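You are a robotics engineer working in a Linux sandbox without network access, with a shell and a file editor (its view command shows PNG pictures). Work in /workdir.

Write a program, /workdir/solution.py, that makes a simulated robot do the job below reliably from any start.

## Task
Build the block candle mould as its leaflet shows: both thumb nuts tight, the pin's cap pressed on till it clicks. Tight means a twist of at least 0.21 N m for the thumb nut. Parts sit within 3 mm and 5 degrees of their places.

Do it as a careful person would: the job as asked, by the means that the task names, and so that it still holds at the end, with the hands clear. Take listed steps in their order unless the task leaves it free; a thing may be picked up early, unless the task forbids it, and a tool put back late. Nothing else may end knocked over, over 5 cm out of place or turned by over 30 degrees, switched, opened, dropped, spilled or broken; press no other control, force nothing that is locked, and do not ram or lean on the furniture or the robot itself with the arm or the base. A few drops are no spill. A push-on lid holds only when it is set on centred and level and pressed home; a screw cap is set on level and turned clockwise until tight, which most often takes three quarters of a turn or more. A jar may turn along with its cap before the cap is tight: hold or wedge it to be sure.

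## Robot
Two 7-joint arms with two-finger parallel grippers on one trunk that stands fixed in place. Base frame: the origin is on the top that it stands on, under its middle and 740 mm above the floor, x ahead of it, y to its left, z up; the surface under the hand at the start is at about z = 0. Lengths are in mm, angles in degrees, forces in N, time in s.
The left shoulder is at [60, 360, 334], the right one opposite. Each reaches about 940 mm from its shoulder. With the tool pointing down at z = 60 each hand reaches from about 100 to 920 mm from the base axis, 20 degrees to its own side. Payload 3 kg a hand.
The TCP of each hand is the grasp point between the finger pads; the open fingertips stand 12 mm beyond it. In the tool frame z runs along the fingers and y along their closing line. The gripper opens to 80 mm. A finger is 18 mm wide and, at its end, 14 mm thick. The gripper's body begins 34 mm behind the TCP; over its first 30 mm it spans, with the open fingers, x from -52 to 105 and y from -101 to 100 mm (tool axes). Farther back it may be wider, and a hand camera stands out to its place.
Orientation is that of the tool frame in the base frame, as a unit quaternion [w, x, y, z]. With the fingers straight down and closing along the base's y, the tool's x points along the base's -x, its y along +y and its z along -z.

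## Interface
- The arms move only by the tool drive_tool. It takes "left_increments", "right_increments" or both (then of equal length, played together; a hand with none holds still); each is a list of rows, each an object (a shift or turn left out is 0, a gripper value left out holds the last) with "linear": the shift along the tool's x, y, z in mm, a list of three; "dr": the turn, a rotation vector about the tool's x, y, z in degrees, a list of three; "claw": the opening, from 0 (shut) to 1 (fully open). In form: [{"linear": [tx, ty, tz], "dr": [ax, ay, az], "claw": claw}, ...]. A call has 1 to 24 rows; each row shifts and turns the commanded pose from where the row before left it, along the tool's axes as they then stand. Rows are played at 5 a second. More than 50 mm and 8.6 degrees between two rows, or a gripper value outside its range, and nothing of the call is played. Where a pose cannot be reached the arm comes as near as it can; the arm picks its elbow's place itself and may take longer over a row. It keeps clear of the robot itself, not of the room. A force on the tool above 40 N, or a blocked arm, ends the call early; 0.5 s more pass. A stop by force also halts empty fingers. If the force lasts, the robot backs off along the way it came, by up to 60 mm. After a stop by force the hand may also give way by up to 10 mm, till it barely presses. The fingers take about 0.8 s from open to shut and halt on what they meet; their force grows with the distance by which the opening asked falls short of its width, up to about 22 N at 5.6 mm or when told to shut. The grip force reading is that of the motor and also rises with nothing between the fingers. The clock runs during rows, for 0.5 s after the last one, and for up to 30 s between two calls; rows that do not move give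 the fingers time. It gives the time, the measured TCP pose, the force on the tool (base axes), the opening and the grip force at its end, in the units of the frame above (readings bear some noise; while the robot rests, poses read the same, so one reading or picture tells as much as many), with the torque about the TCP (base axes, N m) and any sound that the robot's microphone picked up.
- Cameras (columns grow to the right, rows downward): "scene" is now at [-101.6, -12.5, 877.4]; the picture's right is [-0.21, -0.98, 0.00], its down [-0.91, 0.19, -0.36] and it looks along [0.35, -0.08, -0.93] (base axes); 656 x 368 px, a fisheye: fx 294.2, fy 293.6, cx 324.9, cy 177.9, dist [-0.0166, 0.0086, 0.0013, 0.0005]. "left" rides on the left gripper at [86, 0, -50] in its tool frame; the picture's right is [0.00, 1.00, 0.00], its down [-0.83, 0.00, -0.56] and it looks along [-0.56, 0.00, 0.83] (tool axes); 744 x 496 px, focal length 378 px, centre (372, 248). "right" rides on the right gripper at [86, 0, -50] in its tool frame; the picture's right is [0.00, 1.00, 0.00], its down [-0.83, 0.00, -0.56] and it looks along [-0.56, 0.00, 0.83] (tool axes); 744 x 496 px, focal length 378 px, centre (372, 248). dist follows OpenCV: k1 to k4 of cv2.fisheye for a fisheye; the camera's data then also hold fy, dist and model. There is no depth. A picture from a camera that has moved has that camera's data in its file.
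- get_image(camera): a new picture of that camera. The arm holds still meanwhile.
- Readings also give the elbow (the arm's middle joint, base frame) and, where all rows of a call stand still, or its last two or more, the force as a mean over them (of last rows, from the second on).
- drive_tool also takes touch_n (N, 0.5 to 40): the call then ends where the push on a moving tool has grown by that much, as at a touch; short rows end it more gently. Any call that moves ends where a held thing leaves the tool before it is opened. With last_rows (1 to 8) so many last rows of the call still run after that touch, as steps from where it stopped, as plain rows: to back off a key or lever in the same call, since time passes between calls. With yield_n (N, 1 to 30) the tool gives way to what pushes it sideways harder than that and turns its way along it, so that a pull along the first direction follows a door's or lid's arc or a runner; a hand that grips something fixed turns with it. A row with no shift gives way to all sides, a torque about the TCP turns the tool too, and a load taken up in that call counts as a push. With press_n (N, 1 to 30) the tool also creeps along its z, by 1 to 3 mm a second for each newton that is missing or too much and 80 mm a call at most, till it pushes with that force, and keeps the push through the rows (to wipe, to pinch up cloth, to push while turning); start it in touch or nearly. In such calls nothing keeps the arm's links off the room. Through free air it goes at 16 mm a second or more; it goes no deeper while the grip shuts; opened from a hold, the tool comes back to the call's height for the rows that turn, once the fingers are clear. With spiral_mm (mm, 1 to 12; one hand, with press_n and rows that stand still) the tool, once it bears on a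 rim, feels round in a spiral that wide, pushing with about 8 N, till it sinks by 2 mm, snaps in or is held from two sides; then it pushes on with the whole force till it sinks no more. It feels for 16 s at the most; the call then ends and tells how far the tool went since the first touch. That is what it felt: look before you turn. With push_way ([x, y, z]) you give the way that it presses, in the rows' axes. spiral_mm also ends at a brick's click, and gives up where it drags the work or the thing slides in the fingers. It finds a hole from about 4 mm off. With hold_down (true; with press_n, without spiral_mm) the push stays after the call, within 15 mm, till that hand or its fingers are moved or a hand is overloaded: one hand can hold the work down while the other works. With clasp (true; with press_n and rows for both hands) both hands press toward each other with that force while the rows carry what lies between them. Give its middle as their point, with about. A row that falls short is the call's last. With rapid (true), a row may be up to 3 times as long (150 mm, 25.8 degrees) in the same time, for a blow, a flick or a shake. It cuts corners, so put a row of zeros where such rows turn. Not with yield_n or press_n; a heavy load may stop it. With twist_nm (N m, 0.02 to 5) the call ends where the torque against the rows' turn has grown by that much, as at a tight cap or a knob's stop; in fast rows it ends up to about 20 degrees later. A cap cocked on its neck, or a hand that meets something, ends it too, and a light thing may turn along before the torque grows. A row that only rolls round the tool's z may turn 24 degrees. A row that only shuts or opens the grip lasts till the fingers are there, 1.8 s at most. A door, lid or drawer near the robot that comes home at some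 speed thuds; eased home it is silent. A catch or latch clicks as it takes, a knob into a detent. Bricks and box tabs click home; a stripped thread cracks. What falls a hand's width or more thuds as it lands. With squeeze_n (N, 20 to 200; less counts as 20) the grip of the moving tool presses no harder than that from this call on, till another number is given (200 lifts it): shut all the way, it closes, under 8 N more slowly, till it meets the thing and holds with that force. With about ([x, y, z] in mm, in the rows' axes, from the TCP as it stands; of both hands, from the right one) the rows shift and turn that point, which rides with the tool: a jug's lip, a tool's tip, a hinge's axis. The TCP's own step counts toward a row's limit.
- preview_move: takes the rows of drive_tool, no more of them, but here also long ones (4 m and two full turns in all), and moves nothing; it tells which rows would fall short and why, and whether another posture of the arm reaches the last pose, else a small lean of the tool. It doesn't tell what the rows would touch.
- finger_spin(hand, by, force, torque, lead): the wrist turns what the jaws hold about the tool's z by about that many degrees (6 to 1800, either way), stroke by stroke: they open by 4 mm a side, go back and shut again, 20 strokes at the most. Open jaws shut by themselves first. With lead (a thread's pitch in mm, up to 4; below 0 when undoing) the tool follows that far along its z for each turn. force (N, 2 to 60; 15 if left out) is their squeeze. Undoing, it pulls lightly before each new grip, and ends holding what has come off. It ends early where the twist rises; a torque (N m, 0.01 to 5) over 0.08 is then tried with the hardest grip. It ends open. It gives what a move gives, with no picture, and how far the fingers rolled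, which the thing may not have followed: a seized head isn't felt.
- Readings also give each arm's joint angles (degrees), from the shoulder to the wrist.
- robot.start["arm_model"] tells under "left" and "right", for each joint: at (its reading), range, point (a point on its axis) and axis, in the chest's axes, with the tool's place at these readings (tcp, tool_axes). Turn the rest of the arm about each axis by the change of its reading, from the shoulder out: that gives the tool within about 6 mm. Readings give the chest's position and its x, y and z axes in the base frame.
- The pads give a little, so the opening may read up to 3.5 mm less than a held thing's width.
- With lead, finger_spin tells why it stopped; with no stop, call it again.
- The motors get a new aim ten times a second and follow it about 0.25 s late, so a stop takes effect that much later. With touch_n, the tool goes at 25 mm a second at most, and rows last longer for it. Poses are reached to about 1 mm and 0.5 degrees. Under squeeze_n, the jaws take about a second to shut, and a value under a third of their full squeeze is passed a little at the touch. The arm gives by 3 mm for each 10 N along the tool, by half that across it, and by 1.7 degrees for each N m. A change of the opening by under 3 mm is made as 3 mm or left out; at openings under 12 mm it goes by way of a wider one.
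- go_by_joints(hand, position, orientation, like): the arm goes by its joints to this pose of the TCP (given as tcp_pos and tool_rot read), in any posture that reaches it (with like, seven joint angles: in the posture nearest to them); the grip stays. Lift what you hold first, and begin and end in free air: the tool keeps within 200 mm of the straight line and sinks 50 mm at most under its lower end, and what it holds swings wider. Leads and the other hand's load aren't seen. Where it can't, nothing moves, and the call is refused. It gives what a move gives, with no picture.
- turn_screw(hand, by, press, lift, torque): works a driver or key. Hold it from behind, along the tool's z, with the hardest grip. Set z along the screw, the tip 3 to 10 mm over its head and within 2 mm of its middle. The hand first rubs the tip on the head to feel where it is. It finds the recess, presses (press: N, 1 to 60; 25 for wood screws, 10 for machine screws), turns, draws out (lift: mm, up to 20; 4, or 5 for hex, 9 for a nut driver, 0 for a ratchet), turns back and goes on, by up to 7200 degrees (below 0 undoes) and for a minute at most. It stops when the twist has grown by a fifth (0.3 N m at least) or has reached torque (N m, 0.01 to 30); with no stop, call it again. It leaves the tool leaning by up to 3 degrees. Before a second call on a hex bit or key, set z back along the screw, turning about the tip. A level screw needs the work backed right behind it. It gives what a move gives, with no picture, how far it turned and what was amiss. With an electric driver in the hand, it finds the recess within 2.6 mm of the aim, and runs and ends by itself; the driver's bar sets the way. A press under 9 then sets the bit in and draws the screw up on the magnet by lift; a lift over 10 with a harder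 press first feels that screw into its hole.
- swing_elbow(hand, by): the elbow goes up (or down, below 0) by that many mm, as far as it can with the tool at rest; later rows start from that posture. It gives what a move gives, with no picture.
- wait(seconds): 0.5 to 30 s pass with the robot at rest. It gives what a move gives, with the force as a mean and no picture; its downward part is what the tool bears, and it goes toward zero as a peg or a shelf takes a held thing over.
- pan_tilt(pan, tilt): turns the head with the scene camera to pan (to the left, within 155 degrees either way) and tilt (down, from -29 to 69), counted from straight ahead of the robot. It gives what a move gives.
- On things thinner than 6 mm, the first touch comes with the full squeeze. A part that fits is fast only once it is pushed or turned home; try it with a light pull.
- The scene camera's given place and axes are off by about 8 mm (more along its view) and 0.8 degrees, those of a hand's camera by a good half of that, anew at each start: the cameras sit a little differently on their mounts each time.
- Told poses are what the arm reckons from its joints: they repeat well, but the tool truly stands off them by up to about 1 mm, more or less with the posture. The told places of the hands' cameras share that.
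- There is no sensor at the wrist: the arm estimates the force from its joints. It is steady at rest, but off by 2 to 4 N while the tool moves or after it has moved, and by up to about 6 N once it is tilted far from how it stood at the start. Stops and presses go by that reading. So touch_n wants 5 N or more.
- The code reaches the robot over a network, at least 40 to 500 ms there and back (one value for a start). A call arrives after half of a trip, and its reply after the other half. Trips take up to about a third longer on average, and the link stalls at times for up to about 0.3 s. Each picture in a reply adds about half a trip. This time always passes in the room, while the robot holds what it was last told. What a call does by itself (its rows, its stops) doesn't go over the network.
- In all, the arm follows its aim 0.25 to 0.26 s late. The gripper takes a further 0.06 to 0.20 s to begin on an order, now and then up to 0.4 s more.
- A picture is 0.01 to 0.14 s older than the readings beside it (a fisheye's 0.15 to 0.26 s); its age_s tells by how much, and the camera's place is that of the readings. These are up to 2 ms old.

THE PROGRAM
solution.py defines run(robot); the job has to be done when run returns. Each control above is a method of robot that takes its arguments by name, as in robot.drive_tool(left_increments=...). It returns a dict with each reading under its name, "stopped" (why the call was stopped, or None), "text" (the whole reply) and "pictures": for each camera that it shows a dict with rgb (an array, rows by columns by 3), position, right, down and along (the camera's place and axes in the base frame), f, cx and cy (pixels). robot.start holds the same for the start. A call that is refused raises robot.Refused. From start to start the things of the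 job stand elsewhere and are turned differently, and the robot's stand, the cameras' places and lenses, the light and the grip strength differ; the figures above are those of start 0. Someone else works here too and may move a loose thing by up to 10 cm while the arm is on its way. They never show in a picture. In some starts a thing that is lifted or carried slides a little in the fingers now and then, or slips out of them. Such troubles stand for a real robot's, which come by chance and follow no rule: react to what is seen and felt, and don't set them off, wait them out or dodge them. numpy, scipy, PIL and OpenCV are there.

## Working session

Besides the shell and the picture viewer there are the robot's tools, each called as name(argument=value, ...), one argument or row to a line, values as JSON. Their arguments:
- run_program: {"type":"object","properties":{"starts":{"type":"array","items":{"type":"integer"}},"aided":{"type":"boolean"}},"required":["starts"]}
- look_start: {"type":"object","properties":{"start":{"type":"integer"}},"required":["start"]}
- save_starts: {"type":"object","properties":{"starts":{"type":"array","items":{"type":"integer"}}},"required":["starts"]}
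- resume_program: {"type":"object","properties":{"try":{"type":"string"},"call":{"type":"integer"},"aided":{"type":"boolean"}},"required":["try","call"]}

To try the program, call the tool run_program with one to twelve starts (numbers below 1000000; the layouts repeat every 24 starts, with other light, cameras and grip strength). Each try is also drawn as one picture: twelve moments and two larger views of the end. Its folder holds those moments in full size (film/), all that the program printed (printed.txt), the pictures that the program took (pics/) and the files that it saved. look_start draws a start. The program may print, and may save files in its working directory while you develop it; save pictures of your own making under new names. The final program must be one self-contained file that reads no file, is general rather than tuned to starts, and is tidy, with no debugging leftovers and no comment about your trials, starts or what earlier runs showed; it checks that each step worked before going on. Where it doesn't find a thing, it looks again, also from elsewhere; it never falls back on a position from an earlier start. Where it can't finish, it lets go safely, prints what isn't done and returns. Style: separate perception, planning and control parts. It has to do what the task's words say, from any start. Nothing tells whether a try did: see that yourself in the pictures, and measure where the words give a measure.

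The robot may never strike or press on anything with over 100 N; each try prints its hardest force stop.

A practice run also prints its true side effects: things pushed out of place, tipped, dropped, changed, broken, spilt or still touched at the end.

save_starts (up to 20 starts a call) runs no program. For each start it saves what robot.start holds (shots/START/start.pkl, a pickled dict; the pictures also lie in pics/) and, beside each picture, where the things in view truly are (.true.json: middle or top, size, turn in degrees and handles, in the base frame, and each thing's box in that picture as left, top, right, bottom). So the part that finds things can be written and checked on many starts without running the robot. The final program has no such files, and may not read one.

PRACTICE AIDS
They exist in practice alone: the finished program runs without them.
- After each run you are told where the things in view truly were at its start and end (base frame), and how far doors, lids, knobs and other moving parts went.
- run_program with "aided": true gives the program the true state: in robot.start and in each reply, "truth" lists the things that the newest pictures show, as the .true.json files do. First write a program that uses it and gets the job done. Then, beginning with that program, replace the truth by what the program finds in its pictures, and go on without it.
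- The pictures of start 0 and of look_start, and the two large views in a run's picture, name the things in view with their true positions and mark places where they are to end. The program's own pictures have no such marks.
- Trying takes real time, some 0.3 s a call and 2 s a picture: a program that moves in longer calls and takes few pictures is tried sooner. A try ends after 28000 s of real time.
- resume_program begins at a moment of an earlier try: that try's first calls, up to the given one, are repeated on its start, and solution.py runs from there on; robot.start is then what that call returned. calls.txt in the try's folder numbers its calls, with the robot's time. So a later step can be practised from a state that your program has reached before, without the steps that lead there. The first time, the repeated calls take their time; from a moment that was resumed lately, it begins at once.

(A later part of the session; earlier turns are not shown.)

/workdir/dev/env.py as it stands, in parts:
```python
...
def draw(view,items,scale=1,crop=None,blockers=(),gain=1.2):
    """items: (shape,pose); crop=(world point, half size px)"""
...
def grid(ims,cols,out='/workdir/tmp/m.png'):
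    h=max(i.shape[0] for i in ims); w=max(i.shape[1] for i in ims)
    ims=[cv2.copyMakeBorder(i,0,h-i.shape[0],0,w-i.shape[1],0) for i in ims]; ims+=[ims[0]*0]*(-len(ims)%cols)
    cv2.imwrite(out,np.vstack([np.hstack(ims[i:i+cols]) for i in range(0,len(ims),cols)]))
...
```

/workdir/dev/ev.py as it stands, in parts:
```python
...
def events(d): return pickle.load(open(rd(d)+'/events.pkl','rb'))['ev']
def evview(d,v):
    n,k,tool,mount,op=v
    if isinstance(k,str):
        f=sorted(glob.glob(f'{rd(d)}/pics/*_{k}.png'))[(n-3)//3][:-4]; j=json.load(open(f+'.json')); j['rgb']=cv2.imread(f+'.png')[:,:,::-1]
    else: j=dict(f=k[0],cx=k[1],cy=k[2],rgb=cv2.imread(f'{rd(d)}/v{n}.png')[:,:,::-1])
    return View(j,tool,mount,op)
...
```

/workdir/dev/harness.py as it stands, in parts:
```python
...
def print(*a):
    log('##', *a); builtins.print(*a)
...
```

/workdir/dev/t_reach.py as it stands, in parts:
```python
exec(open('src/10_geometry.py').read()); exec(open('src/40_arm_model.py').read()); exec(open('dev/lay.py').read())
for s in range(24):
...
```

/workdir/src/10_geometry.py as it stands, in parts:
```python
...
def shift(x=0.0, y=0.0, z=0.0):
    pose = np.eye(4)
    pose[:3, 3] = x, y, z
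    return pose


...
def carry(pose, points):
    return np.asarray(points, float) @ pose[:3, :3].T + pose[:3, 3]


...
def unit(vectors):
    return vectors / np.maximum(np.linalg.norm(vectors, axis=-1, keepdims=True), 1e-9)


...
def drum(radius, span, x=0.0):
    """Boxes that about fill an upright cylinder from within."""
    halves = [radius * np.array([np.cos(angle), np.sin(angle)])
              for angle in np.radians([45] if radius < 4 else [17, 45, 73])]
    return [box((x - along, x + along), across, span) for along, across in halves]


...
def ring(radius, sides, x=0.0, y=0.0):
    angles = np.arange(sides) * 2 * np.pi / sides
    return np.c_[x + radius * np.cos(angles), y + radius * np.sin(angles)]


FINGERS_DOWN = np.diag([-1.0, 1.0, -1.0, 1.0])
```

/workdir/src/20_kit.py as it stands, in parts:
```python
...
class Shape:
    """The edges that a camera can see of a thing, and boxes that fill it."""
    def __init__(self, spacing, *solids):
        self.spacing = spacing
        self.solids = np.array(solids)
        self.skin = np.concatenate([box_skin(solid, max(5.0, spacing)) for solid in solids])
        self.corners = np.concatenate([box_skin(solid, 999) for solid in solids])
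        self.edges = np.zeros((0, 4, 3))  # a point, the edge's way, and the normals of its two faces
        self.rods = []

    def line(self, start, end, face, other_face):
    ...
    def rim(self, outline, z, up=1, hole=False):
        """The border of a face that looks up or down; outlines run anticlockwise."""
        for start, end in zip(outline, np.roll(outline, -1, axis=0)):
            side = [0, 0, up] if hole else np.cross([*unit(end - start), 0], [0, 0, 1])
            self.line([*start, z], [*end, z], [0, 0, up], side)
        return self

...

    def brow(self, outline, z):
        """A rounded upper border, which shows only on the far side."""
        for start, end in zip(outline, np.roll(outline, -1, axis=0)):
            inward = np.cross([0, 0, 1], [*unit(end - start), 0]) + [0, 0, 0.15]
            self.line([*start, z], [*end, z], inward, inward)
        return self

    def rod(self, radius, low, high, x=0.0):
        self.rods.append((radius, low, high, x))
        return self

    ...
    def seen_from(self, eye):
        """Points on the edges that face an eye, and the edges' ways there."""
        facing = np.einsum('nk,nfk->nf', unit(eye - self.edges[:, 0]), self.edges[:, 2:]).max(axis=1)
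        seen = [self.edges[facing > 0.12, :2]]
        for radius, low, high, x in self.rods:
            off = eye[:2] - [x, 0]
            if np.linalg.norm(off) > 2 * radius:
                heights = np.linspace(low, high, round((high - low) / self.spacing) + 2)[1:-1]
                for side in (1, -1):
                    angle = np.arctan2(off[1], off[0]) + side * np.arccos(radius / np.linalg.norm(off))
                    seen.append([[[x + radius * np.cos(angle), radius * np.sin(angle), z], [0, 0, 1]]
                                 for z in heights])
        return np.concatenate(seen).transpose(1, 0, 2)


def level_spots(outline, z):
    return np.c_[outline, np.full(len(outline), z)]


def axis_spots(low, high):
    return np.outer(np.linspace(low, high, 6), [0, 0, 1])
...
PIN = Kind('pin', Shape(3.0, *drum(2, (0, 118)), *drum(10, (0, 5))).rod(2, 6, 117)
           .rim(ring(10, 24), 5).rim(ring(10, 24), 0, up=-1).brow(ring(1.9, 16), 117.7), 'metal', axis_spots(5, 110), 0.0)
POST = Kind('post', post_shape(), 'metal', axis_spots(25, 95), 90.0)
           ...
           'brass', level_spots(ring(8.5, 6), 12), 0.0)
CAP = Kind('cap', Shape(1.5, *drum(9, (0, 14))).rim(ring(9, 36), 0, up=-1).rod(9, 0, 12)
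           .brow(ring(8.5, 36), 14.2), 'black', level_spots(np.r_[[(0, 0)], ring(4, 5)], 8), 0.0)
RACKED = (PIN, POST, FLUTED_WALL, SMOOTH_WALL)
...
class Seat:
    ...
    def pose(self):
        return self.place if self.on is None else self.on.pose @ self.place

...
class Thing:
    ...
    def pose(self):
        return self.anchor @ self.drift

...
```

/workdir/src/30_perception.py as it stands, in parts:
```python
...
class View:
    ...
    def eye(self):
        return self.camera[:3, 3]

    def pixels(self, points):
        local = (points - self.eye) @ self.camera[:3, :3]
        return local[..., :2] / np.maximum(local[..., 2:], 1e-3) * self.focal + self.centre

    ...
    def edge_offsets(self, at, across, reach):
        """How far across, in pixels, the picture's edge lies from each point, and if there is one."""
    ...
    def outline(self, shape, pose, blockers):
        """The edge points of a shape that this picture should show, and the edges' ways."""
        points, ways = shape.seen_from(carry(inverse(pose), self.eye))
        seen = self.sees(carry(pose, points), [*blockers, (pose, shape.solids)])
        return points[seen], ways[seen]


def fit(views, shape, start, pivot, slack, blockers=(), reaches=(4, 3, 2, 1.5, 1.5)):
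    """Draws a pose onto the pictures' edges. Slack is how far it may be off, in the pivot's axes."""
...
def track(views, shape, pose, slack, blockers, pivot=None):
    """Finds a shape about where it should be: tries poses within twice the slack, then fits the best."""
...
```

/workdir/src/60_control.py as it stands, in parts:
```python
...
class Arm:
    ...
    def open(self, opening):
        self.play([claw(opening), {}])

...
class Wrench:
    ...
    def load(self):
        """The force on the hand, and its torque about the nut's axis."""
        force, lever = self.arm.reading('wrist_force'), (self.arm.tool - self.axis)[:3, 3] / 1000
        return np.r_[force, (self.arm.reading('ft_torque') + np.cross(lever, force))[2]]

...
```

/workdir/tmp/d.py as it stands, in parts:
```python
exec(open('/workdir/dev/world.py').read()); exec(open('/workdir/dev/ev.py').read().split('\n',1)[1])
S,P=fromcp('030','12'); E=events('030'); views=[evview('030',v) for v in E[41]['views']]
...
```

```bash
cd /workdir; n=$(grep -n "MOVE cap" runs/031_start2/log.txt | head -1 | cut -d: -f1); sed -n "$n,\$p" runs/031_start2/log.txt | grep -v "go_by\|image\|previ" | cut -c1-150 | sed -n '1,85p' | sed 's/  */ /g'
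```

```text
MOVE cap left at [ 0. 0. 14.] lean 0 drop 0 cost 2.5 to [ 384.38 -115.05 137.04] base
1082 2459s drive l 1 p [388.6 62.7 330.4] z [-0.41 0.37] F [ 0.1 -0.3 3.2] M [-0.03 -0.14 -0.1 ] w 80.0 
 track 86 rack [1083] d [-10.86 0.48 4.27 0.13 0.37 0.42] z 4.8 sup 1.0 226
1085 2463s drive l 1 p [284.6 156.6 318. ] z [-0.1 0.09] F [ 1.9 -1.1 2.2] M [ 0.09 0.33 -0.05] w 80.0 
 track 87 rack [1086] d [-11.97 -0.61 1.09 0.16 0.33 0.57] z 1.7 sup 0.99 237
1088 2467s drive l 1 p [289.5 55.2 323.7] z [-0.19 -0.09] F [ 0.9 -0.4 0.6] M [-0.06 0.33 -0.09] w 80.0 
 track 88 rack [1089] d [-4.14 -9.81 1.71 -0.22 0.09 0.57] z 2.3 sup 1.0 226
1091 2470s drive l 1 p [394.6 110.7 330.3] z [-0.49 -0.26] F [ 1.1 -0.1 3.4] M [0.04 0.02 0.03] w 80.0 
 track 89 rack [1092] d [-5.12 -8.75 3.97 -0.38 0.18 0.45] z 4.5 sup 1.0 226
1094 2474s drive l 1 p [354.5 111.9 332.6] z [ 0.07 -0.49] F [2. 0.1 1.2] M [-0.04 0.36 -0.15] w 80.0 
 track 90 rack [1095] d [ 6.09 -6.07 3.64 -0.29 -0.31 0.47] z 4.2 sup 1.0 226
1097 2480s drive l 1 p [340.8 51.9 330.7] z [0.21 0.52] F [ 2.4 1.2 -0.5] M [-0.17 0.41 0.29] w 80.0 
 track 91 rack [1098] d [-4.03 9.26 4.48 0.74 0.05 0.41] z 5.0 sup 1.0 226
1100 2483s drive l 1 p [385.8 162.4 323.6] z [0.08 0.2 ] F [ 1.5 -0.9 1.7] M [-0.02 0.15 -0.03] w 80.0 
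 track 92 rack [1101] d [-5.47 9.77 1.04 0.33 0.08 0.48] z 1.6 sup 0.97 281
1103 2486s drive l 1 p [337.6 84.9 332.7] z [0.47 0.15] F [1.9 2.1 0.8] M [-0.39 0.38 -0.11] w 80.0 
 track 93 rack [1104] d [ 3.94 8.44 3.85 0.45 -0.2 0.46] z 4.4 sup 1.0 226
1107 2493s drive l 1 p [468.8 -10.2 294.8] z [-0.61 0.55] F [0.5 0. 2.3] M [-0.22 -0.09 -0.02] w 80.0 
 track 94 rack [1108] d [-9.01 2.32 6.59 0.26 0.32 0.28] z 7.2 sup 0.98 226
calibrated left 9 0.14 [-4.48 4.73 5.21 -0.25 -0.33 0.3 ]
 track 95 rack [1083, 1086, 1089, 1092, 1095, 1098, 1101, 1104, 1108] d [-1.27 0.16 -0.98 0.14 0. 0.13] z -0.4 sup 1.0 2092
 at [357.28 92.51 -0.41 0.1 -0.09 -85.55]
1109 2498s drive l 2 p [468.7 -10.2 294.8] z [-0.61 0.55] F [0.5 0.1 2.4] M [-0.22 -0.1 -0.02] w 34.3 
1111 2502s drive l 1 p [ 230.5 -211.4 329.7] z [-0. 0.] F [2.7 0.3 0.1] M [0.02 0.42 0. ] w 34.3 
## Trouble: the left arm would fall short on its way down.
MOVE cap left at [ 0. 0. 14.] lean 0 drop 0 cost 2.5 to [ 384.38 -115.05 137.04] base
1113 2515s drive l 2 p [ 230.5 -211.4 329.8] z [-0. 0.] F [2.6 0.2 0.1] M [0.05 0.43 0. ] w 34.3 
1116 2524s drive l 1 p [ 230.4 -212.1 329.5] z [-0. 0.] F [ 1.8 -1.4 -0.6] M [0.05 0.44 0.08] w 34.3 
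## Trouble: the left arm would fall short on its way down.
MOVE cap left at [ 0. 0. 14.] lean 0 drop 0 cost 2.7 to [ 384.38 -115.05 137.04] base
1118 2540s drive l 2 p [ 230.4 -212.1 329.5] z [-0. 0.] F [ 1.9 -1.4 -0.5] M [0.07 0.46 0.09] w 34.3 
1120 2542s drive l 1 p [ 204.8 -125.5 329.8] z [-0. -0.] F [0.3 1.2 0.7] M [-0.1 0.19 -0.07] w 34.3 
 track 96 cap [1122] d [ 0. 0. 0. -0. 0. -0.] z 0.1 sup 0.0 0
 track 97 cap [1122] d [ 0. 0. 0. -0. 0. -0.] z 0.1 sup 0.0 0
1123 2548s drive l 22 p [ 205.1 -125. 79.9] z [-0. -0.] F [ 1.3 -0.8 2.9] M [0.04 0.25 0.08] w 34.3 [ 72 20 1 136 -1 24 -151] 
 track 98 cap [1122, 1124] d [ 0.03 0.76 -0.02 -0. -0. -0. ] z 0.1 sup 0.88 17
1125 2551s drive l 10 p [ 230.6 -211.2 39.4] z [0.01 0. ] F [0.6 2.6 2.4] M [-0.26 0.32 -0.04] w 34.3 [ 71 36 2 116 -3 29 -150] 
 track 99 cap [1124, 1126] d [ 0.1 0.81 -0.06 -0. -0. -0. ] z 0.1 sup 0.76 67
 track 100 cap [1124, 1126] d [ 0.06 0.8 -0.69 -0. -0. 0. ] z -0.6 sup 0.73 67
1127 2554s drive l 8 {'touch_n': 9} p [ 230.3 -211.7 14.4] z [0.01 0. ] F [1.3 0.4 0.7] M [-0.11 0.24 -0.01] w 34.3 [ 72 39 1 114 -2 27
1128 2555s drive l 2 p [ 230.3 -211.7 14.5] z [0.01 0. ] F [1.4 0.4 0.8] M [-0.11 0.26 0. ] w 17.1 
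 gripped 17.1
1129 2557s drive l 6 p [ 230.9 -211.5 38.9] z [0.01 0. ] F [0.8 0.6 0.4] M [-0.19 0.19 -0.02] w 17.1 
1130 2560s drive l 10 p [ 204.9 -125.2 79.2] z [-0. 0.] F [ 2.1 -0.8 0.7] M [ 0.08 0.46 -0.09] w 17.1 [ 71 20 2 136 -2 24 -151] 
1131 2564s drive l 14 p [ 205.9 -125. 330.2] z [-0. -0.] F [1.3 0.3 1. ] M [-0.04 0.34 -0.03] w 17.1 [ 67 -7 6 127 1 60 -152] 
 track 101 cap [1132] d [ 0.67 0.62 -0.05 0.01 -0.01 -0.01] z 315.9 sup 0.15 27
 track 102 cap [1132] d [-0.75 -0.05 -1.79 0.8 0.9 0.01] z 314.1 sup 0.81 27
 SLID [-0.2 0.56 1.8 -0.06 -1.21 -0. ]
MOVE cap left at [ 0.3 -0.36 16.23] lean 1 drop 0 cost 2.0 to [ 384.38 -115.05 137.04] base
1134 2570s drive l 1 p [ 384.1 -114.5 330.3] z [-0.02 0.01] F [0.3 0.2 1.8] M [-0.01 0.19 0. ] w 17.1 
 track 103 cap [1136] d [-0.09 -0.1 -0.05 -0.02 0.02 0. ] z 314.3 sup 0.96 27
 track 104 base [1136] d [ 0.95 -1.35 -0.11 0. -0.01 -0.07] z 0.9 sup 0.69 140
 track 105 base [1136] d [ 1.28 -1.43 -0.76 0.01 -0.03 -0.16] z 0.3 sup 0.84 140
 MOVED base [ 1.28 -1.43 -0.76 0.01 -0.03 -0.16]
 track 106 pin [1136] d [-0.48 -0.41 -0.03 0.07 0.3 -0. ] z 28.3 sup 0.81 75
 track 107 pin [1136] d [-0.33 -0.68 -4.91 0.18 0.97 -0.01] z 23.5 sup 0.82 74
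1137 2575s drive l 11 p [ 385.1 -114.8 216.6] z [-0.02 0.01] F [ 2.2 -1. 0.1] M [ 0.1 0.44 -0.03] w 17.1 [ 53 13 2 119 0 49 10] 
 track 108 cap [1138] d [-0.06 -0.09 -0.02 -0.01 0.01 0. ] z 200.8 sup 1.0 28
 track 109 base [1136, 1138] d [-0.73 0.14 -0.1 -0. -0.01 -0.04] z 0.2 sup 0.77 266
 track 110 base [1136, 1138] d [-0.67 0.09 -0.55 -0.01 -0.04 -0.09] z -0.3 sup 0.81 263
 track 111 pin [1136, 1138] d [-1.08 -0.04 -0.2 -0.07 0.33 0. ] z 28.1 sup 0.75 174
 track 112 pin [1136, 1138] d [-1.2 -0.1 -1.41 0.01 0.73 0. ] z 26.8 sup 0.8 174
1139 2580s drive l 8 p [ 383.1 -113.8 175.5] z [-0.02 0.02] F [-0.6 0.1 0.6] M [0.02 0.05 0.01] w 17.1 [ 53 17 3 120 0 44 10] 
 track 113 cap [1140] d [-0.02 -0.11 -0.02 -0.01 0.01 0. ] z 159.7 sup 1.0 26
 track 114 base [1138, 1140] d [-0.89 0.21 -0.07 0. -0.01 -0.01] z 0.2 sup 0.83 258
 track 115 base [1138, 1140] d [-0.83 0.2 -0.4 0.02 -0.06 -0.01] z -0.1 sup 0.84 259
 track 116 pin [1138, 1140] d [-1.31 0.07 -0.25 -0.08 0.38 0. ] z 28.0 sup 0.79 184
 track 117 pin [1138, 1140] d [-1.11 -0.02 -1.77 0.04 0.75 0. ] z 26.5 sup 0.83 181
1141 2585s drive l 3 p [ 384.5 -114.2 166.5] z [-0.02 0.01] F [1.6 1.1 1.5] M [-0.1 0.39 0.02] w 17.1 
 track 118 cap [1142] d [-0.08 -0.13 -0.02 -0.01 0.01 0. ] z 150.5 sup 0.85 27
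 track 119 base [1140, 1142] d [-0.86 0.27 -0.12 0. -0.01 0. ] z 0.2 sup 0.84 275
 track 120 base [1140, 1142] d [-0.8 0.27 -0.56 0.02 -0.07 0. ] z -0.3 sup 0.85 276
 track 121 pin [1140, 1142] d [-1.17 0.03 -0.28 -0.15 0.22 0. ] z 28.0 sup 0.76 161
 track 122 pin [1140, 1142] d [-0.91 -0.06 -2.35 0.15 1.02 0. ] z 25.9 sup 0.86 157
1143 2590s drive l 4 p [ 383.8 -114.6 162.2] z [-0.03 0.01] F [ 0.9 -0.8 0.5] M [-0.05 0.25 -0.07] w 17.1 
1144 2592s drive l 5 p [ 383.3 -113.3 162. ] z [-0.02 0.01] F [2. 1.2 1.3] M [-0.07 0.53 0.06] w 17.1 
1145 2593s drive l 5 p [ 383.4 -113.9 161.7] z [-0.02 0.01] F [ 2. -0.2 1.6] M [ 0.04 0.32 -0.01] w 17.1 
1146 2595s drive l 3 p [ 383.8 -114.4 158.5] z [-0.02 0.01] F [1.9 0.1 2.9] M [-0.04 0.3 -0.06] w 17.1 
1147 2596s drive l 1 p [ 383.7 -114.3 158.6] z [-0.02 0.01] F [1.9 0.1 2.9] M [-0.04 0.32 -0.06] w 17.1 
 probe short 1.6
1148 2596s drive l 1 p [ 384. -114.8 158.5] z [-0.02 0.01] F [2.2 0.1 4.6] M [-0.04 0.39 -0.09] w 17.1 
1149 2597s drive l 1 p [ 383.6 -114.2 158.4] z [-0.02 0.01] F [2.2 0.4 6.3] M [-0.01 0.38 -0.08] w 17.1 
1150 2598s drive l 1 p [ 383.9 -114.6 158.2] z [-0.02 0.01] F [ 0.9 0.3 10.1] M [-0.06 0.32 0.03] w 17.1 
1151 2599s drive l 1 p [ 383.9 -114.6 158.2] z [-0.02 0.01] F [ 0.9 0.3 11.8] M [-0.08 0.31 0.01] w 17.1 
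1152 2600s drive l 1 p [ 384. -114.9 158.1] z [-0.02 0.01] F [ 1. 0.4 13.3] M [-0.11 0.33 0.02] w 17.1 
```

```bash
cd /workdir; cat dev/ev.py; python3 dev/ev.py runs/031_start2 5 60 99 101 102 118 && ls -t tmp | head -3
```

```text
exec(open('/workdir/dev/env.py').read())
KINDS = {k.name: k for k in (BASE, RACK, REST, LEAFLET, PAD, PIN, POST, FLUTED_WALL, SMOOTH_WALL, FRAME, BAR, NUT, CAP)}
def rd(x): return x if '/' in x else sorted(glob.glob(f'/workdir/runs/{x}*'))[0]
def events(d): return pickle.load(open(rd(d)+'/events.pkl','rb'))['ev']
def evview(d,v):
    n,k,tool,mount,op=v
    if isinstance(k,str):
        f=sorted(glob.glob(f'{rd(d)}/pics/*_{k}.png'))[(n-3)//3][:-4]; j=json.load(open(f+'.json')); j['rgb']=cv2.imread(f+'.png')[:,:,::-1]
    else: j=dict(f=k[0],cx=k[1],cy=k[2],rgb=cv2.imread(f'{rd(d)}/v{n}.png')[:,:,::-1])
    return View(j,tool,mount,op)
if __name__=='__main__' and sys.argv[0].endswith('ev.py'):
    import os; os.system('rm -f /workdir/tmp/m.png')
    # ev.py run scale half  ids(a+b)...
    d=sys.argv[1]; E=events(d); sc=float(sys.argv[2]); h=int(sys.argv[3]); ims=[]
    for a in sys.argv[4:]:
        es=[E[int(i)] for i in a.split('+')]; v=evview(d,es[0]['views'][-1]); e=es[-1]
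        c=e['pose'][:3,3] if e['pivot'] is None else e['pivot'][:3,3]
        ims.append(draw(v,[(KINDS[x['name']].shape,x['pose']) for x in es],sc,(c,h) if h else None,e['blockers'] if len(es)==1 else ()))
    grid(ims,min(len(ims),max(1,int(1600//ims[0].shape[1]))))
m.png
d.py
b.txt
```

View /workdir/tmp/m.png

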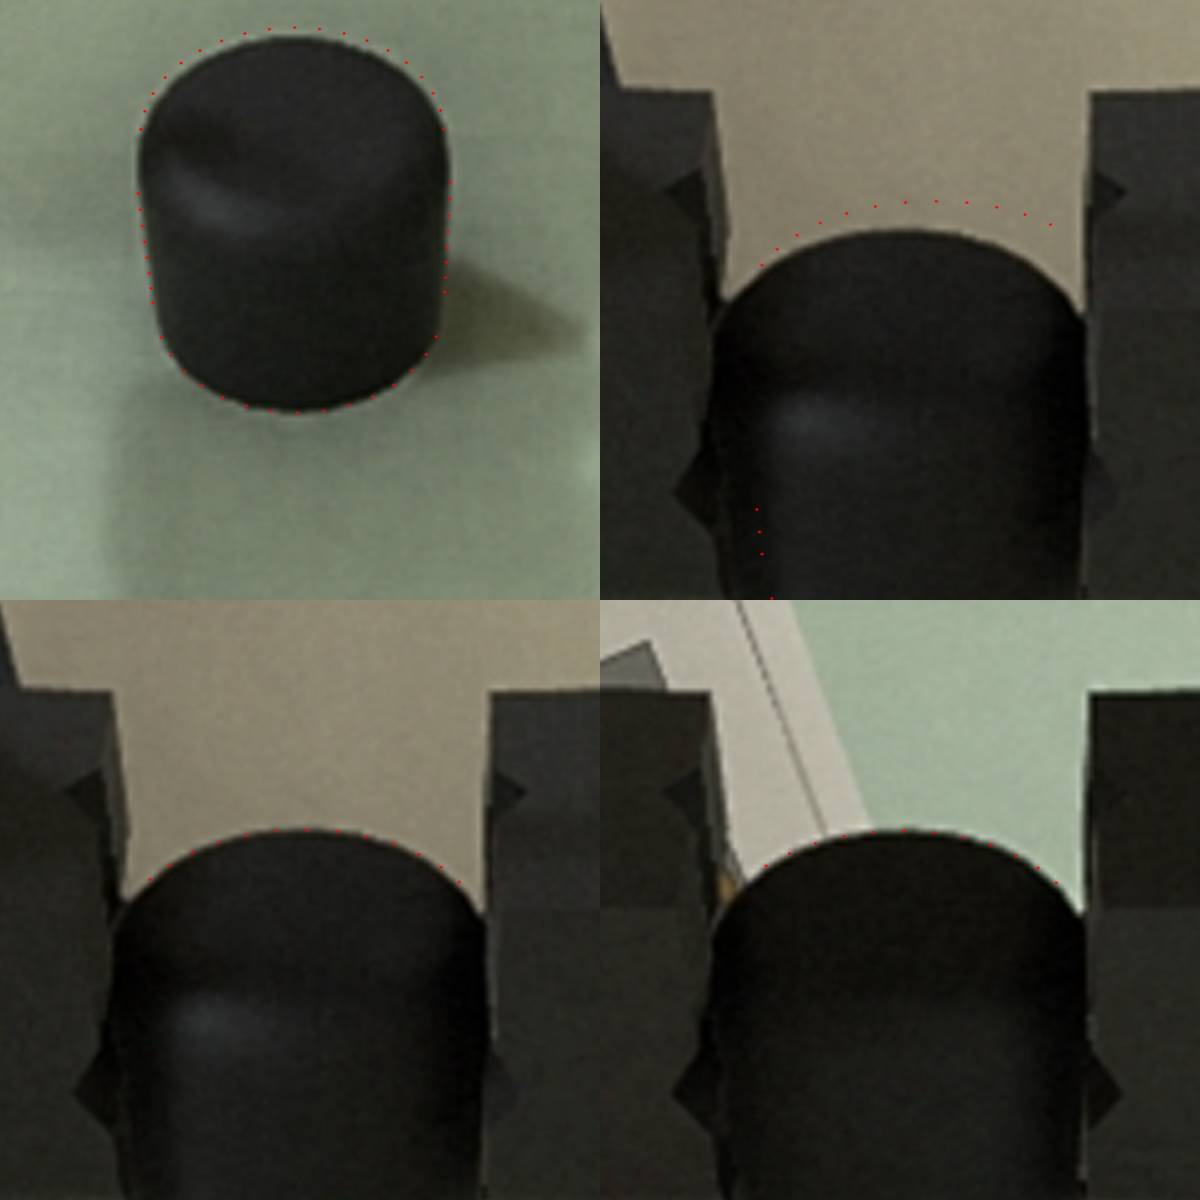

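```bash
cd /workdir; python3 - <<'E'
import pickle
d=pickle.load(open('runs/031_start2/events.pkl','rb'))
last={}
for n,t in d['truth']:
    if 1130<n<1185 and any(w in t['name'] for w in ('pin','base','bar')):
        v=(t['centre'],t['tilt'],t['yaw'])
        if last.get(t['name'])!=v: print(n,t['name'],*v,end=' | '); last[t['name']]=v
E
echo; grep -E "^11(5[3-9]|6[0-9]|7[0-2]) " runs/031_start2/log.txt | cut -c1-130 | sed 's/  */ /g'
```

```text
1131 mould base [385.0, -115.0, 69.0] 0 88.0 | 1131 wick pin [386.0, -116.0, 85.0] 0 156.0 | 1131 centring bar [385.0, -116.0, 121.0] 0 -92.0 | 1131 pin cap [206.0, -126.0, 323.0] 0 -80.0 | 1133 pin cap [383.0, -114.0, 323.0] 1 99.0 | 1137 pin cap [384.0, -114.0, 210.0] 1 99.0 | 1139 pin cap [382.0, -113.0, 169.0] 2 99.0 | 1141 pin cap [383.0, -114.0, 159.0] 1 99.0 | 1143 pin cap [383.0, -114.0, 155.0] 2 98.0 | 1144 pin cap [382.0, -113.0, 155.0] 1 99.0 | 1145 pin cap [382.0, -114.0, 155.0] 1 99.0 | 1146 pin cap [383.0, -114.0, 151.0] 1 99.0 | 1152 wick pin [386.0, -116.0, 84.0] 0 156.0 | 1152 pin cap [383.0, -115.0, 151.0] 1 99.0 | 1153 wick pin [386.0, -116.0, 84.0] 1 156.0 | 1155 wick pin [386.0, -117.0, 84.0] 1 156.0 | 1157 pin cap [383.0, -116.0, 151.0] 1 99.0 | 1158 pin cap [384.0, -116.0, 151.0] 1 99.0 | 1159 pin cap [384.0, -116.0, 150.0] 1 99.0 | 1163 pin cap [384.0, -117.0, 150.0] 2 99.0 | 1164 wick pin [385.0, -117.0, 84.0] 1 157.0 | 1164 pin cap [383.0, -115.0, 145.0] 25 95.0 | 1165 wick pin [385.0, -117.0, 84.0] 0 158.0 | 1166 wick pin [386.0, -115.0, 85.0] 0 166.0 | 1166 pin cap [382.0, -113.0, 166.0] 24 95.0 | 1167 pin cap [383.0, -116.0, 176.0] 24 95.0 | 1168 pin cap [383.0, -115.0, 216.0] 24 95.0 | 1169 pin cap [382.0, -114.0, 328.0] 24 96.0 | 1170 pin cap [299.0, 370.0, 538.0] 26 142.0 | 1178 pin cap [383.0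, -116.0, 328.0] 24 96.0 | 1179 pin cap [384.0, -115.0, 328.0] 24 96.0 | 1182 pin cap [385.0, -115.0, 215.0] 25 96.0 | 1184 pin cap [383.0, -113.0, 169.0] 5 97.0 | 
1153 2601s drive l 1 p [ 384.2 -115.3 158. ] z [-0.01 0.01] F [ 0.2 1.4 15.4] M [-0.14 0.3 0. ] w 17.1 
1154 2602s drive l 1 p [ 384.3 -115.3 157.9] z [-0.02 0. ] F [-0.4 1. 17.3] M [-0.13 0.28 0. ] w 17.1 
1155 2602s drive l 1 p [ 384.3 -115.6 157.7] z [-0.01 0. ] F [-0.2 1.3 19.5] M [-0.15 0.13 -0.04] w 17.1 
1156 2603s drive l 1 p [ 384.3 -115.7 157.6] z [-0.01 0. ] F [-0.5 1.9 21.6] M [-0.13 0.15 -0.03] w 17.1 
1157 2604s drive l 1 p [ 384.4 -115.8 157.5] z [-0.01 0. ] F [-0.9 2.6 23.6] M [-0.14 0.15 -0.05] w 17.1 
1158 2605s drive l 1 p [ 384.5 -116. 157.4] z [-0.01 0. ] F [-1.4 3.2 25.7] M [-0.13 0.17 -0.03] w 17.1 
1159 2606s drive l 1 p [ 385.1 -116.2 157.2] z [-0.01 0. ] F [-1.9 4. 27.8] M [-0.14 0.17 -0.02] w 17.1 
1160 2607s drive l 1 p [ 385.3 -116.5 157.2] z [-0.01 0. ] F [-2.3 4.7 29.8] M [-0.12 0.17 -0.02] w 17.1 
1161 2608s drive l 1 p [ 385.3 -116.5 157.1] z [-0.01 -0. ] F [ 0.1 3.1 30.8] M [-0.2 0.24 0.02] w 17.1 
1162 2608s drive l 1 p [ 385.4 -116.6 157. ] z [-0.01 -0. ] F [-0.3 3.5 32.8] M [-0.18 0.25 0.01] w 17.1 
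1163 2609s drive l 1 p [ 385.1 -116.6 157. ] z [-0.01 -0. ] F [-0.8 4.2 34.9] M [-0.18 0.23 0.01] w 17.1 
1164 2610s drive l 1 p [ 384.4 -115.5 146.8] z [-0.02 0.01] F [-0.3 0.2 21.7] M [ 0.29 0.38 -0.06] w 17.5 
1165 2611s drive l 1 p [ 384.4 -115.4 146.7] z [-0.02 0.01] F [-0.2 0.1 21.5] M [ 0.29 0.38 -0.06] w 17.5 
1166 2613s drive l 7 p [ 383.3 -113. 168. ] z [-0.02 0.01] F [1.9 0.3 0.4] M [ 0.04 0.38 -0.04] w 17.5 [ 52 18 3 121 0 
1167 2614s drive l 3 p [ 383.7 -116. 177.4] z [-0.02 0.01] F [1. 1.3 1.6] M [-0.03 0.15 -0.06] w 17.5 
1168 2616s drive l 5 p [ 384.5 -114.7 217.6] z [-0.02 0.01] F [ 1.1 0.7 -1. ] M [-0.21 0.25 0.04] w 17.5 
1169 2618s drive l 7 p [ 383.5 -113.8 329.7] z [-0.02 0.01] F [ 1.5 -0.5 1.5] M [-0.03 0.48 -0.13] w 17.5 [ 51 5 5 112 
1170 2621s go_by l 0 p [299.6 370.4 539.6] z [-0. 0.] F [ 2.3 -1.6 1. ] M [ 0.18 0.5 -0.01] w 17.5 [ -1 -54 -1 132 -1 102 
1171 2623s go_by r 0 p [ 390.4 -429.5 509.3] z [-0.56 -0. ] F [ 0.5 -2.1 1.4] M [ 0.21 -0.02 0.01] w 35.4 [ -5 -16 -2 108 -
1172 2624s drive r 1 p [ 390.3 -429.6 509.3] z [-0.56 -0. ] F [ 0.6 -2.1 1.4] M [ 0.22 -0.02 0.01] w 35.4 
```

```bash
cd /workdir; tail -42 runs/028_start2/log.txt | grep -v "track\|image" | cut -c1-140 | sed 's/  */ /g' | tail -32;  grep -E "^(119[0-9]|120[0-9]) " runs/031_start2/log.txt | cut -c1-160 | sed 's/  */ /g;s/z \[[^]]*\]//;s/M \[[^]]*\]//'
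```

```text
520 1029s drive r 1 p [ 383.1 -112.9 153.2] z [-0.38 -0.17] F [ 1. -1.2 7.6] M [-0.07 -0.16 -0.17] w 16.9 
cap [ 0.61 0.24 -2.73 -0.16 -0.25 -0.03]
521 1030s drive r 1 p [ 383.2 -112.5 152.9] z [-0.38 -0.17] F [ 0.4 -1. 13. ] M [ 0.01 -0.07 -0.08] w 16.9 
cap [ 0.26 0.57 -2.56 -0.13 -0.36 -0.03]
522 1031s drive r 1 p [ 383.5 -112.4 152.8] z [-0.38 -0.17] F [ 0.3 -1.1 15.9] M [ 0.02 -0.13 -0.12] w 16.9 
cap [-0.07 0.54 -2.61 -0.13 -0.36 -0.03]
523 1032s drive r 1 p [ 384. -112. 152.7] z [-0.38 -0.17] F [ 0. -1.3 18.2] M [-0.09 -0.03 -0.09] w 16.9 
cap [-0.67 0.7 -2.77 -0.13 -0.36 -0.03]
524 1033s drive r 2 p [ 384.8 -112.3 151.8] z [-0.38 -0.17] F [ 0.1 -1.2 21.1] M [-0.01 -0.16 0.05] w 17.0 heard: snap
cap [-1.6 0.11 -2.21 -0.13 -0.36 -0.03]
525 1034s drive r 2 p [ 385.1 -112.5 151.7] z [-0.38 -0.17] F [ 0. -1. 23.3] M [ 0.01 -0.19 0.06] w 16.9 
cap [-1.82 -0.2 -2.2 -0.12 -0.49 0. ]
526 1035s drive r 2 p [ 385. -111.9 151.4] z [-0.37 -0.17] F [ 0.5 -1.4 28.2] M [-0.01 -0.19 0. ] w 17.0 
cap [-2.08 0.39 -1.99 -0.05 -0.72 -0.1 ]
527 1036s drive r 1 p [ 385.3 -111.4 151.3] z [-0.37 -0.17] F [-0.3 -2. 30.8] M [ 0.01 -0.18 0. ] w 17.0 
cap [-2.56 0.73 -2.1 -0.05 -0.72 -0.1 ]
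528 1036s drive r 1 p [ 385.1 -111.7 147.9] z [-0.37 -0.16] F [ 0.5 -1. 25.9] M [ 0.2 -0.18 0.04] w 16.9 
cap [-3.7 0.54 1.12 -0.2 -0.62 -0.02]
530 1039s drive r 2 p [ 385.1 -111.6 148.6] z [-0.37 -0.16] F [ 0.3 -0.8 0.7] M [ 0.12 -0.16 0.03] w 29.9 
531 1041s drive r 4 p [ 382.2 -113.4 158.4] z [-0.38 -0.16] F [ 0.1 -0.3 1.4] M [-0.17 -0.07 0.14] w 29.9 
## Traceback (most recent call last):
 File "solution.py", line 1510, in run
 dev_main(b, st)
 ~~~~~~~~^^^^^^^
 File "solution.py", line 1532, in dev_main
 arm.look(); arm.grip(30); arm.glide(shift(z=20)@arm.tool); arm.look()
 ~~~~~~~~~^^^^^^^^^^^^^^^^^^^^^^
 File "solution.py", line 1166, in glide
 raise Trouble(f'the {self.side} hand ended {np.linalg.norm(miss[:3]):.0f} mm short ({stopped})')
<run_path>.Trouble: the right hand ended 11 mm short (None)

cpu 10.966169559999999
1190 2658s drive l 5 p [ 383.3 -114.5 157.8]  F [0.8 0.4 2.2]  w 17.4 
1191 2659s drive l 5 p [ 383.6 -113.5 157.4]  F [ 0.5 -1. 1.7]  w 17.4 
1192 2661s drive l 3 p [ 383.9 -113.6 152.6]  F [0.9 0.3 2.1]  w 17.4 
1193 2662s drive l 1 p [ 384. -113.8 152.5]  F [0.9 0.2 3.6]  w 17.4 
1194 2662s drive l 1 p [ 384. -114.4 152.4]  F [0.1 0.6 4.8]  w 17.4 
1195 2663s drive l 1 p [ 383.7 -113.9 152.3]  F [0.3 1.3 7. ]  w 17.4 
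1196 2664s drive l 1 p [ 383.9 -114.9 152.1]  F [ 0.4 -0.4 9.3]  w 17.4 
1197 2665s drive l 1 p [ 383.8 -114.7 152. ]  F [ 0.3 0.6 11.9]  w 17.4 
1198 2666s drive l 1 p [ 384. -114.8 152. ]  F [-0.1 0.8 14. ]  w 17.4 
1199 2667s drive l 1 p [ 384.1 -114.9 152. ]  F [-0.8 2.2 16.6]  w 17.4 
1200 2668s drive l 1 p [ 384.2 -115. 151.8]  F [-1.9 2. 20.6]  w 17.3 
1201 2669s drive l 1 p [ 384.5 -115.2 151.8]  F [-2.8 4.1 23.4]  w 17.4 
1202 2670s drive l 1 p [ 384.9 -115.6 151.8]  F [-3.2 2.7 25. ]  w 17.3 
1203 2670s drive l 1 p [ 385.1 -115.7 151.7]  F [-2. 2.8 26.9]  w 17.4 
1204 2671s drive l 1 p [ 385.2 -116. 151.7]  F [-2.5 3.4 29. ]  w 17.4 
1205 2672s drive l 1 p [ 386. -116.6 151.5]  F [-1.8 3.6 30.9]  w 17.4 
1206 2673s drive l 1 p [ 385. -115.6 144.1]  F [ 1. 1.2 20.9]  w 17.4 heard: snap
1207 2674s drive l 1 p [ 384.9 -115.7 144.1]  F [ 1. 1. 20.8]  w 17.4 
1208 2676s drive l 2 p [ 384.7 -115.4 144.9]  F [ 2.5 -0.1 0.8]  w 26.4 
1209 2678s drive l 7 p [ 383.8 -113.4 168.3]  F [0.5 0.3 0.4]  w 26.4 [ 52 27 4 104 1 70 7] 
```

```bash
cd /workdir; cat dev/env.py; python3 - <<'E'
import re
p='src/20_kit.py'; s=open(p).read()
a=s.index('    def brow(self'); b=s.index('    def rod(self')
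s=s[:a]+'''    def dome(self, radius, top, fillet):
        """The rounded upper border of a round thing, which shows only on the far side."""
        self.domes.append((radius - fillet, top - fillet, fillet))
        return self

'''+s[b:]
s=s.replace("        self.rods = []\n","        self.rods, self.domes = [], []\n")
s=s.replace('''                                 for z in heights])
''','''                                 for z in heights])
        for radius, z, fillet in self.domes:
            outward = level_spots(ring(1, 40 if radius > 3 else 16), 0)
            along, up = outward @ eye - radius, eye[2] - z
            slope = np.arctan2(up, along) - np.arccos(fillet / np.maximum(np.hypot(along, up), fillet))
            points = outward * (radius + fillet * np.cos(slope))[:, None] + np.outer(z + fillet * np.sin(slope), UP)
            ways = unit(np.roll(points, -1, axis=0) - np.roll(points, 1, axis=0))
            seen.append(np.stack([points, ways], axis=1)[(slope > 0.05) & (slope < np.pi / 2)])
''')
s=s.replace(".brow(ring(1.9, 16), 117.7)",".dome(2, 118, 0.5)").replace(".rod(9, 0, 12)\n           .brow(ring(8.5, 36), 14.2)",".rod(9, 0, 11)\n           .dome(9, 15, 4)")
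open(p,'w').write(s)
p='src/10_geometry.py'; s=open(p).read()
s=s.replace("FINGERS_DOWN = np.diag","UP = np.array([0.0, 0.0, 1.0])\nFINGERS_DOWN = np.diag")
open(p,'w').write(s)
E
cat > tmp/t_cap.py <<'E'
import sys; sys.argv=['x']
exec(open('/workdir/dev/ev.py').read())
for run in ('031_start2','028_start2'):
  E=events(run)
  es=[e for e in E if e['name']=='cap' and e['pivot'] is None and e['support']>0.5]
  for e in (es[1],es[-1]) if run[2]=='1' else es[:3]:
    vs=[evview(run,v) for v in e['views']]
    print(run,[v[0] for v in e['views']],e['pose'][:3,3])
    for top in (14.5,15):
      for f in (2,3,4,5):
        sh=Shape(1.5,*drum(9,(0,14))).rim(ring(9,36),0,up=-1).rod(9,0,top-f).dome(9,top,f)
        s=fit(vs,sh,e['pose'],e['pose'],(2,2,1,.05,.05,.01),e['blockers'],(4,3,2,1.5,1.5))
        offs=[]
        for v in vs[-1:]:
            pts,ways=v.outline(sh,s.pose,e['blockers']); at=v.pixels(carry(s.pose,pts)); ac=unit(v.pixels(carry(s.pose,pts+.1*ways))-at)[:,::-1]*[1,-1]
            o,ok=v.edge_offsets(at,ac,3); offs.append(np.sqrt(np.mean(o[ok]**2)))
        print('  ',top,f,s.pose[:3,3].round(2),round(s.support,2),s.points,np.round(offs,2))
E
python3 tmp/t_cap.py
```

```text
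import glob,pickle,time,json,sys
for f in sorted(glob.glob('/workdir/src/*.py')): exec(compile(open(f).read(),f,'exec'))
exec(open('/workdir/dev/lay.py').read())
np.set_printoptions(linewidth=200,suppress=True,precision=2)
def cam_of(p):
    T=np.eye(4); T[:3,:3]=Rotation.from_matrix(np.c_[p['right'],p['down'],p['along']]).as_matrix(); T[:3,3]=p['position']; return T
NOM=shift(86,0,-50); NOM[:3,:3]=np.array([[0,1,0],[-.829,0,-.559],[-.559,0,.829]]).T
def mkview(r,corr=np.zeros(6),opening=80):
    p=list(r['pictures'].values())[0]; return View(p,cam_of(p)@inverse(NOM),NOM@nudge(corr),opening)
def draw(view,items,scale=1,crop=None,blockers=(),gain=1.2):
    """items: (shape,pose); crop=(world point, half size px)"""
    if crop is None: M=np.array([[scale,0,(scale-1)/2],[0,scale,(scale-1)/2]],float); size=(int(744*scale),int(496*scale))
    else:
        c=view.pixels(np.array(crop[0],float)); h=crop[1]; M=np.array([[scale,0,-(c[0]-h)*scale],[0,scale,-(c[1]-h)*scale]]); size=(int(2*h*scale),)*2
    im=cv2.warpAffine(np.clip(view.rgb[:,:,::-1]*gain,0,255).astype(np.uint8),M,size,flags=cv2.INTER_CUBIC)
    for (sh,pose),col in zip(items,itertools.cycle([(0,0,255),(0,255,0),(255,0,0),(0,255,255),(255,0,255)])):
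        P,_=view.outline(sh,pose,blockers)
        for p in view.pixels(carry(pose,P))@M[:,:2].T+M[:,2]: cv2.circle(im,(int(p[0]*16),int(p[1]*16)),12,col,-1,cv2.LINE_AA,4)
    return np.ascontiguousarray(im[::-1,::-1])
def grid(ims,cols,out='/workdir/tmp/m.png'):
    h=max(i.shape[0] for i in ims); w=max(i.shape[1] for i in ims)
    ims=[cv2.copyMakeBorder(i,0,h-i.shape[0],0,w-i.shape[1],0) for i in ims]; ims+=[ims[0]*0]*(-len(ims)%cols)
    cv2.imwrite(out,np.vstack([np.hstack(ims[i:i+cols]) for i in range(0,len(ims),cols)]))
def log(*a): pass
031_start2 [632, 635] [ 230.54 -212.08    0.18]
   14.5 2 [ 230.53 -212.24    0.52] 0.97 97 [0.47]
   14.5 3 [ 230.56 -212.16    0.73] 0.97 92 [0.49]
   14.5 4 [ 230.64 -211.9     0.56] 0.85 80 [0.63]
   14.5 5 [ 230.61 -211.84    0.67] 0.8 71 [0.67]
   15 2 [ 230.55 -212.18    0.44] 0.94 101 [0.48]
   15 3 [ 230.54 -212.24    0.6 ] 0.97 97 [0.47]
   15 4 [ 230.6  -212.07    0.66] 0.93 85 [0.55]
   15 5 [ 230.63 -211.87    0.61] 0.82 78 [0.64]
031_start2 [1214, 1212] [ 385.66 -116.85  135.55]
   14.5 2 [ 385.7  -116.96  135.46] 0.92 98 [0.51]
   14.5 3 [ 385.73 -116.89  135.86] 0.89 93 [0.71]
   14.5 4 [ 385.84 -116.94  135.76] 0.79 82 [0.93]
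   14.5 5 [ 385.85 -117.02  135.95] 0.77 79 [1.23]
   15 2 [ 385.86 -117.02  134.98] 0.91 102 [0.5]
   15 3 [ 385.69 -116.92  135.67] 0.91 98 [0.62]
   15 4 [ 385.75 -116.87  136.  ] 0.85 88 [0.78]
   15 5 [ 385.79 -116.94  136.75] 0.79 85 [1.]
028_start2 [491] [ 230.73 -212.46    0.14]
   14.5 2 [ 230.49 -212.21    0.05] 1.0 32 [0.23]
   14.5 3 [ 230.56 -212.3     0.05] 1.0 32 [0.21]
   14.5 4 [ 230.63 -212.37    0.07] 1.0 30 [0.19]
   14.5 5 [ 230.69 -212.44    0.08] 1.0 27 [0.17]
   15 2 [ 230.46 -212.18    0.03] 1.0 34 [0.24]
   15 3 [ 230.52 -212.25    0.05] 1.0 32 [0.22]
   15 4 [ 230.59 -212.33    0.06] 1.0 30 [0.2]
   15 5 [ 230.66 -212.4     0.07] 1.0 30 [0.18]
028_start2 [493] [ 230.39 -212.05    0.01]
   14.5 2 [ 230.44 -212.08   -0.66] 1.0 44 [0.27]
   14.5 3 [ 230.46 -212.11   -0.12] 1.0 43 [0.26]
   14.5 4 [ 230.54 -212.24    0.11] 1.0 36 [0.34]
   14.5 5 [ 230.67 -212.41    0.23] 0.74 31 [0.57]
   15 2 [ 230.43 -212.06   -0.96] 0.98 46 [0.32]
   15 3 [ 230.44 -212.09   -0.42] 1.0 44 [0.26]
   15 4 [ 230.48 -212.14    0.08] 1.0 41 [0.27]
   15 5 [ 230.59 -212.32    0.14] 0.88 33 [0.44]
028_start2 [495] [ 230.51 -212.02   -0.31]
   14.5 2 [ 230.64 -212.02   -0.48] 1.0 49 [0.13]
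   14.5 3 [ 230.41 -212.01    0.52] 1.0 49 [0.22]
   14.5 4 [ 230.72 -212.02    0.79] 0.77 44 [0.69]
   14.5 5 [ 230.89 -212.03    1.21] 0.86 42 [1.11]
   15 2 [ 230.77 -212.02   -1.09] 1.0 51 [0.23]
   15 3 [ 230.53 -212.01   -0.09] 1.0 49 [0.12]
   15 4 [ 230.43 -212.01    0.73] 0.98 46 [0.32]
   15 5 [ 230.88 -212.02    0.81] 0.8 44 [0.88]
```

```bash
cd /workdir; sed -i 's/\.rod(9, 0, 11)/.rod(9, 0, 12)/; s/\.dome(9, 15, 4)/.dome(9, 15, 3)/' src/20_kit.py
cat > tmp/t_pin.py <<'E'
import sys; sys.argv=['x']
exec(open('/workdir/dev/ev.py').read())
run='031_start2'; E=events(run)
base=E[119]['pose']
vs={v[0]:evview(run,v) for i in (106,111,116,121) for v in E[i]['views']}
e=E[121]
start=base@shift(z=26)
ims=[]
for names in ([1140,1142],[1136,1138,1140,1142],[1136]):
    s=track([vs[n] for n in names],PIN.shape,start,np.array([.6,.6,.3,1.5,1.5,.01]),e['blockers'])
    print(names,s.pose[:3,3],carry(s.pose,[0,0,118]),s.support,s.points)
    ims.append(draw(vs[names[-1]],[(PIN.shape,s.pose)],4,(carry(s.pose,[0,0,108]),65),e['blockers']))
print('base',base[:3,3])
grid(ims,3)
E
python3 tmp/t_pin.py
```

```text
[1140, 1142] [ 385.9  -115.4    26.18] [ 385.21 -115.35  144.18] 0.8048780487804879 164
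[1136, 1138, 1140, 1142] [ 385.94 -115.44   26.2 ] [ 385.1  -115.18  144.19] 0.8233532934131736 334
[1136] [ 385.99 -115.09   26.16] [ 385.32 -114.87  144.16] 0.8356164383561644 73
base [ 385.7  -115.07    0.16]
```

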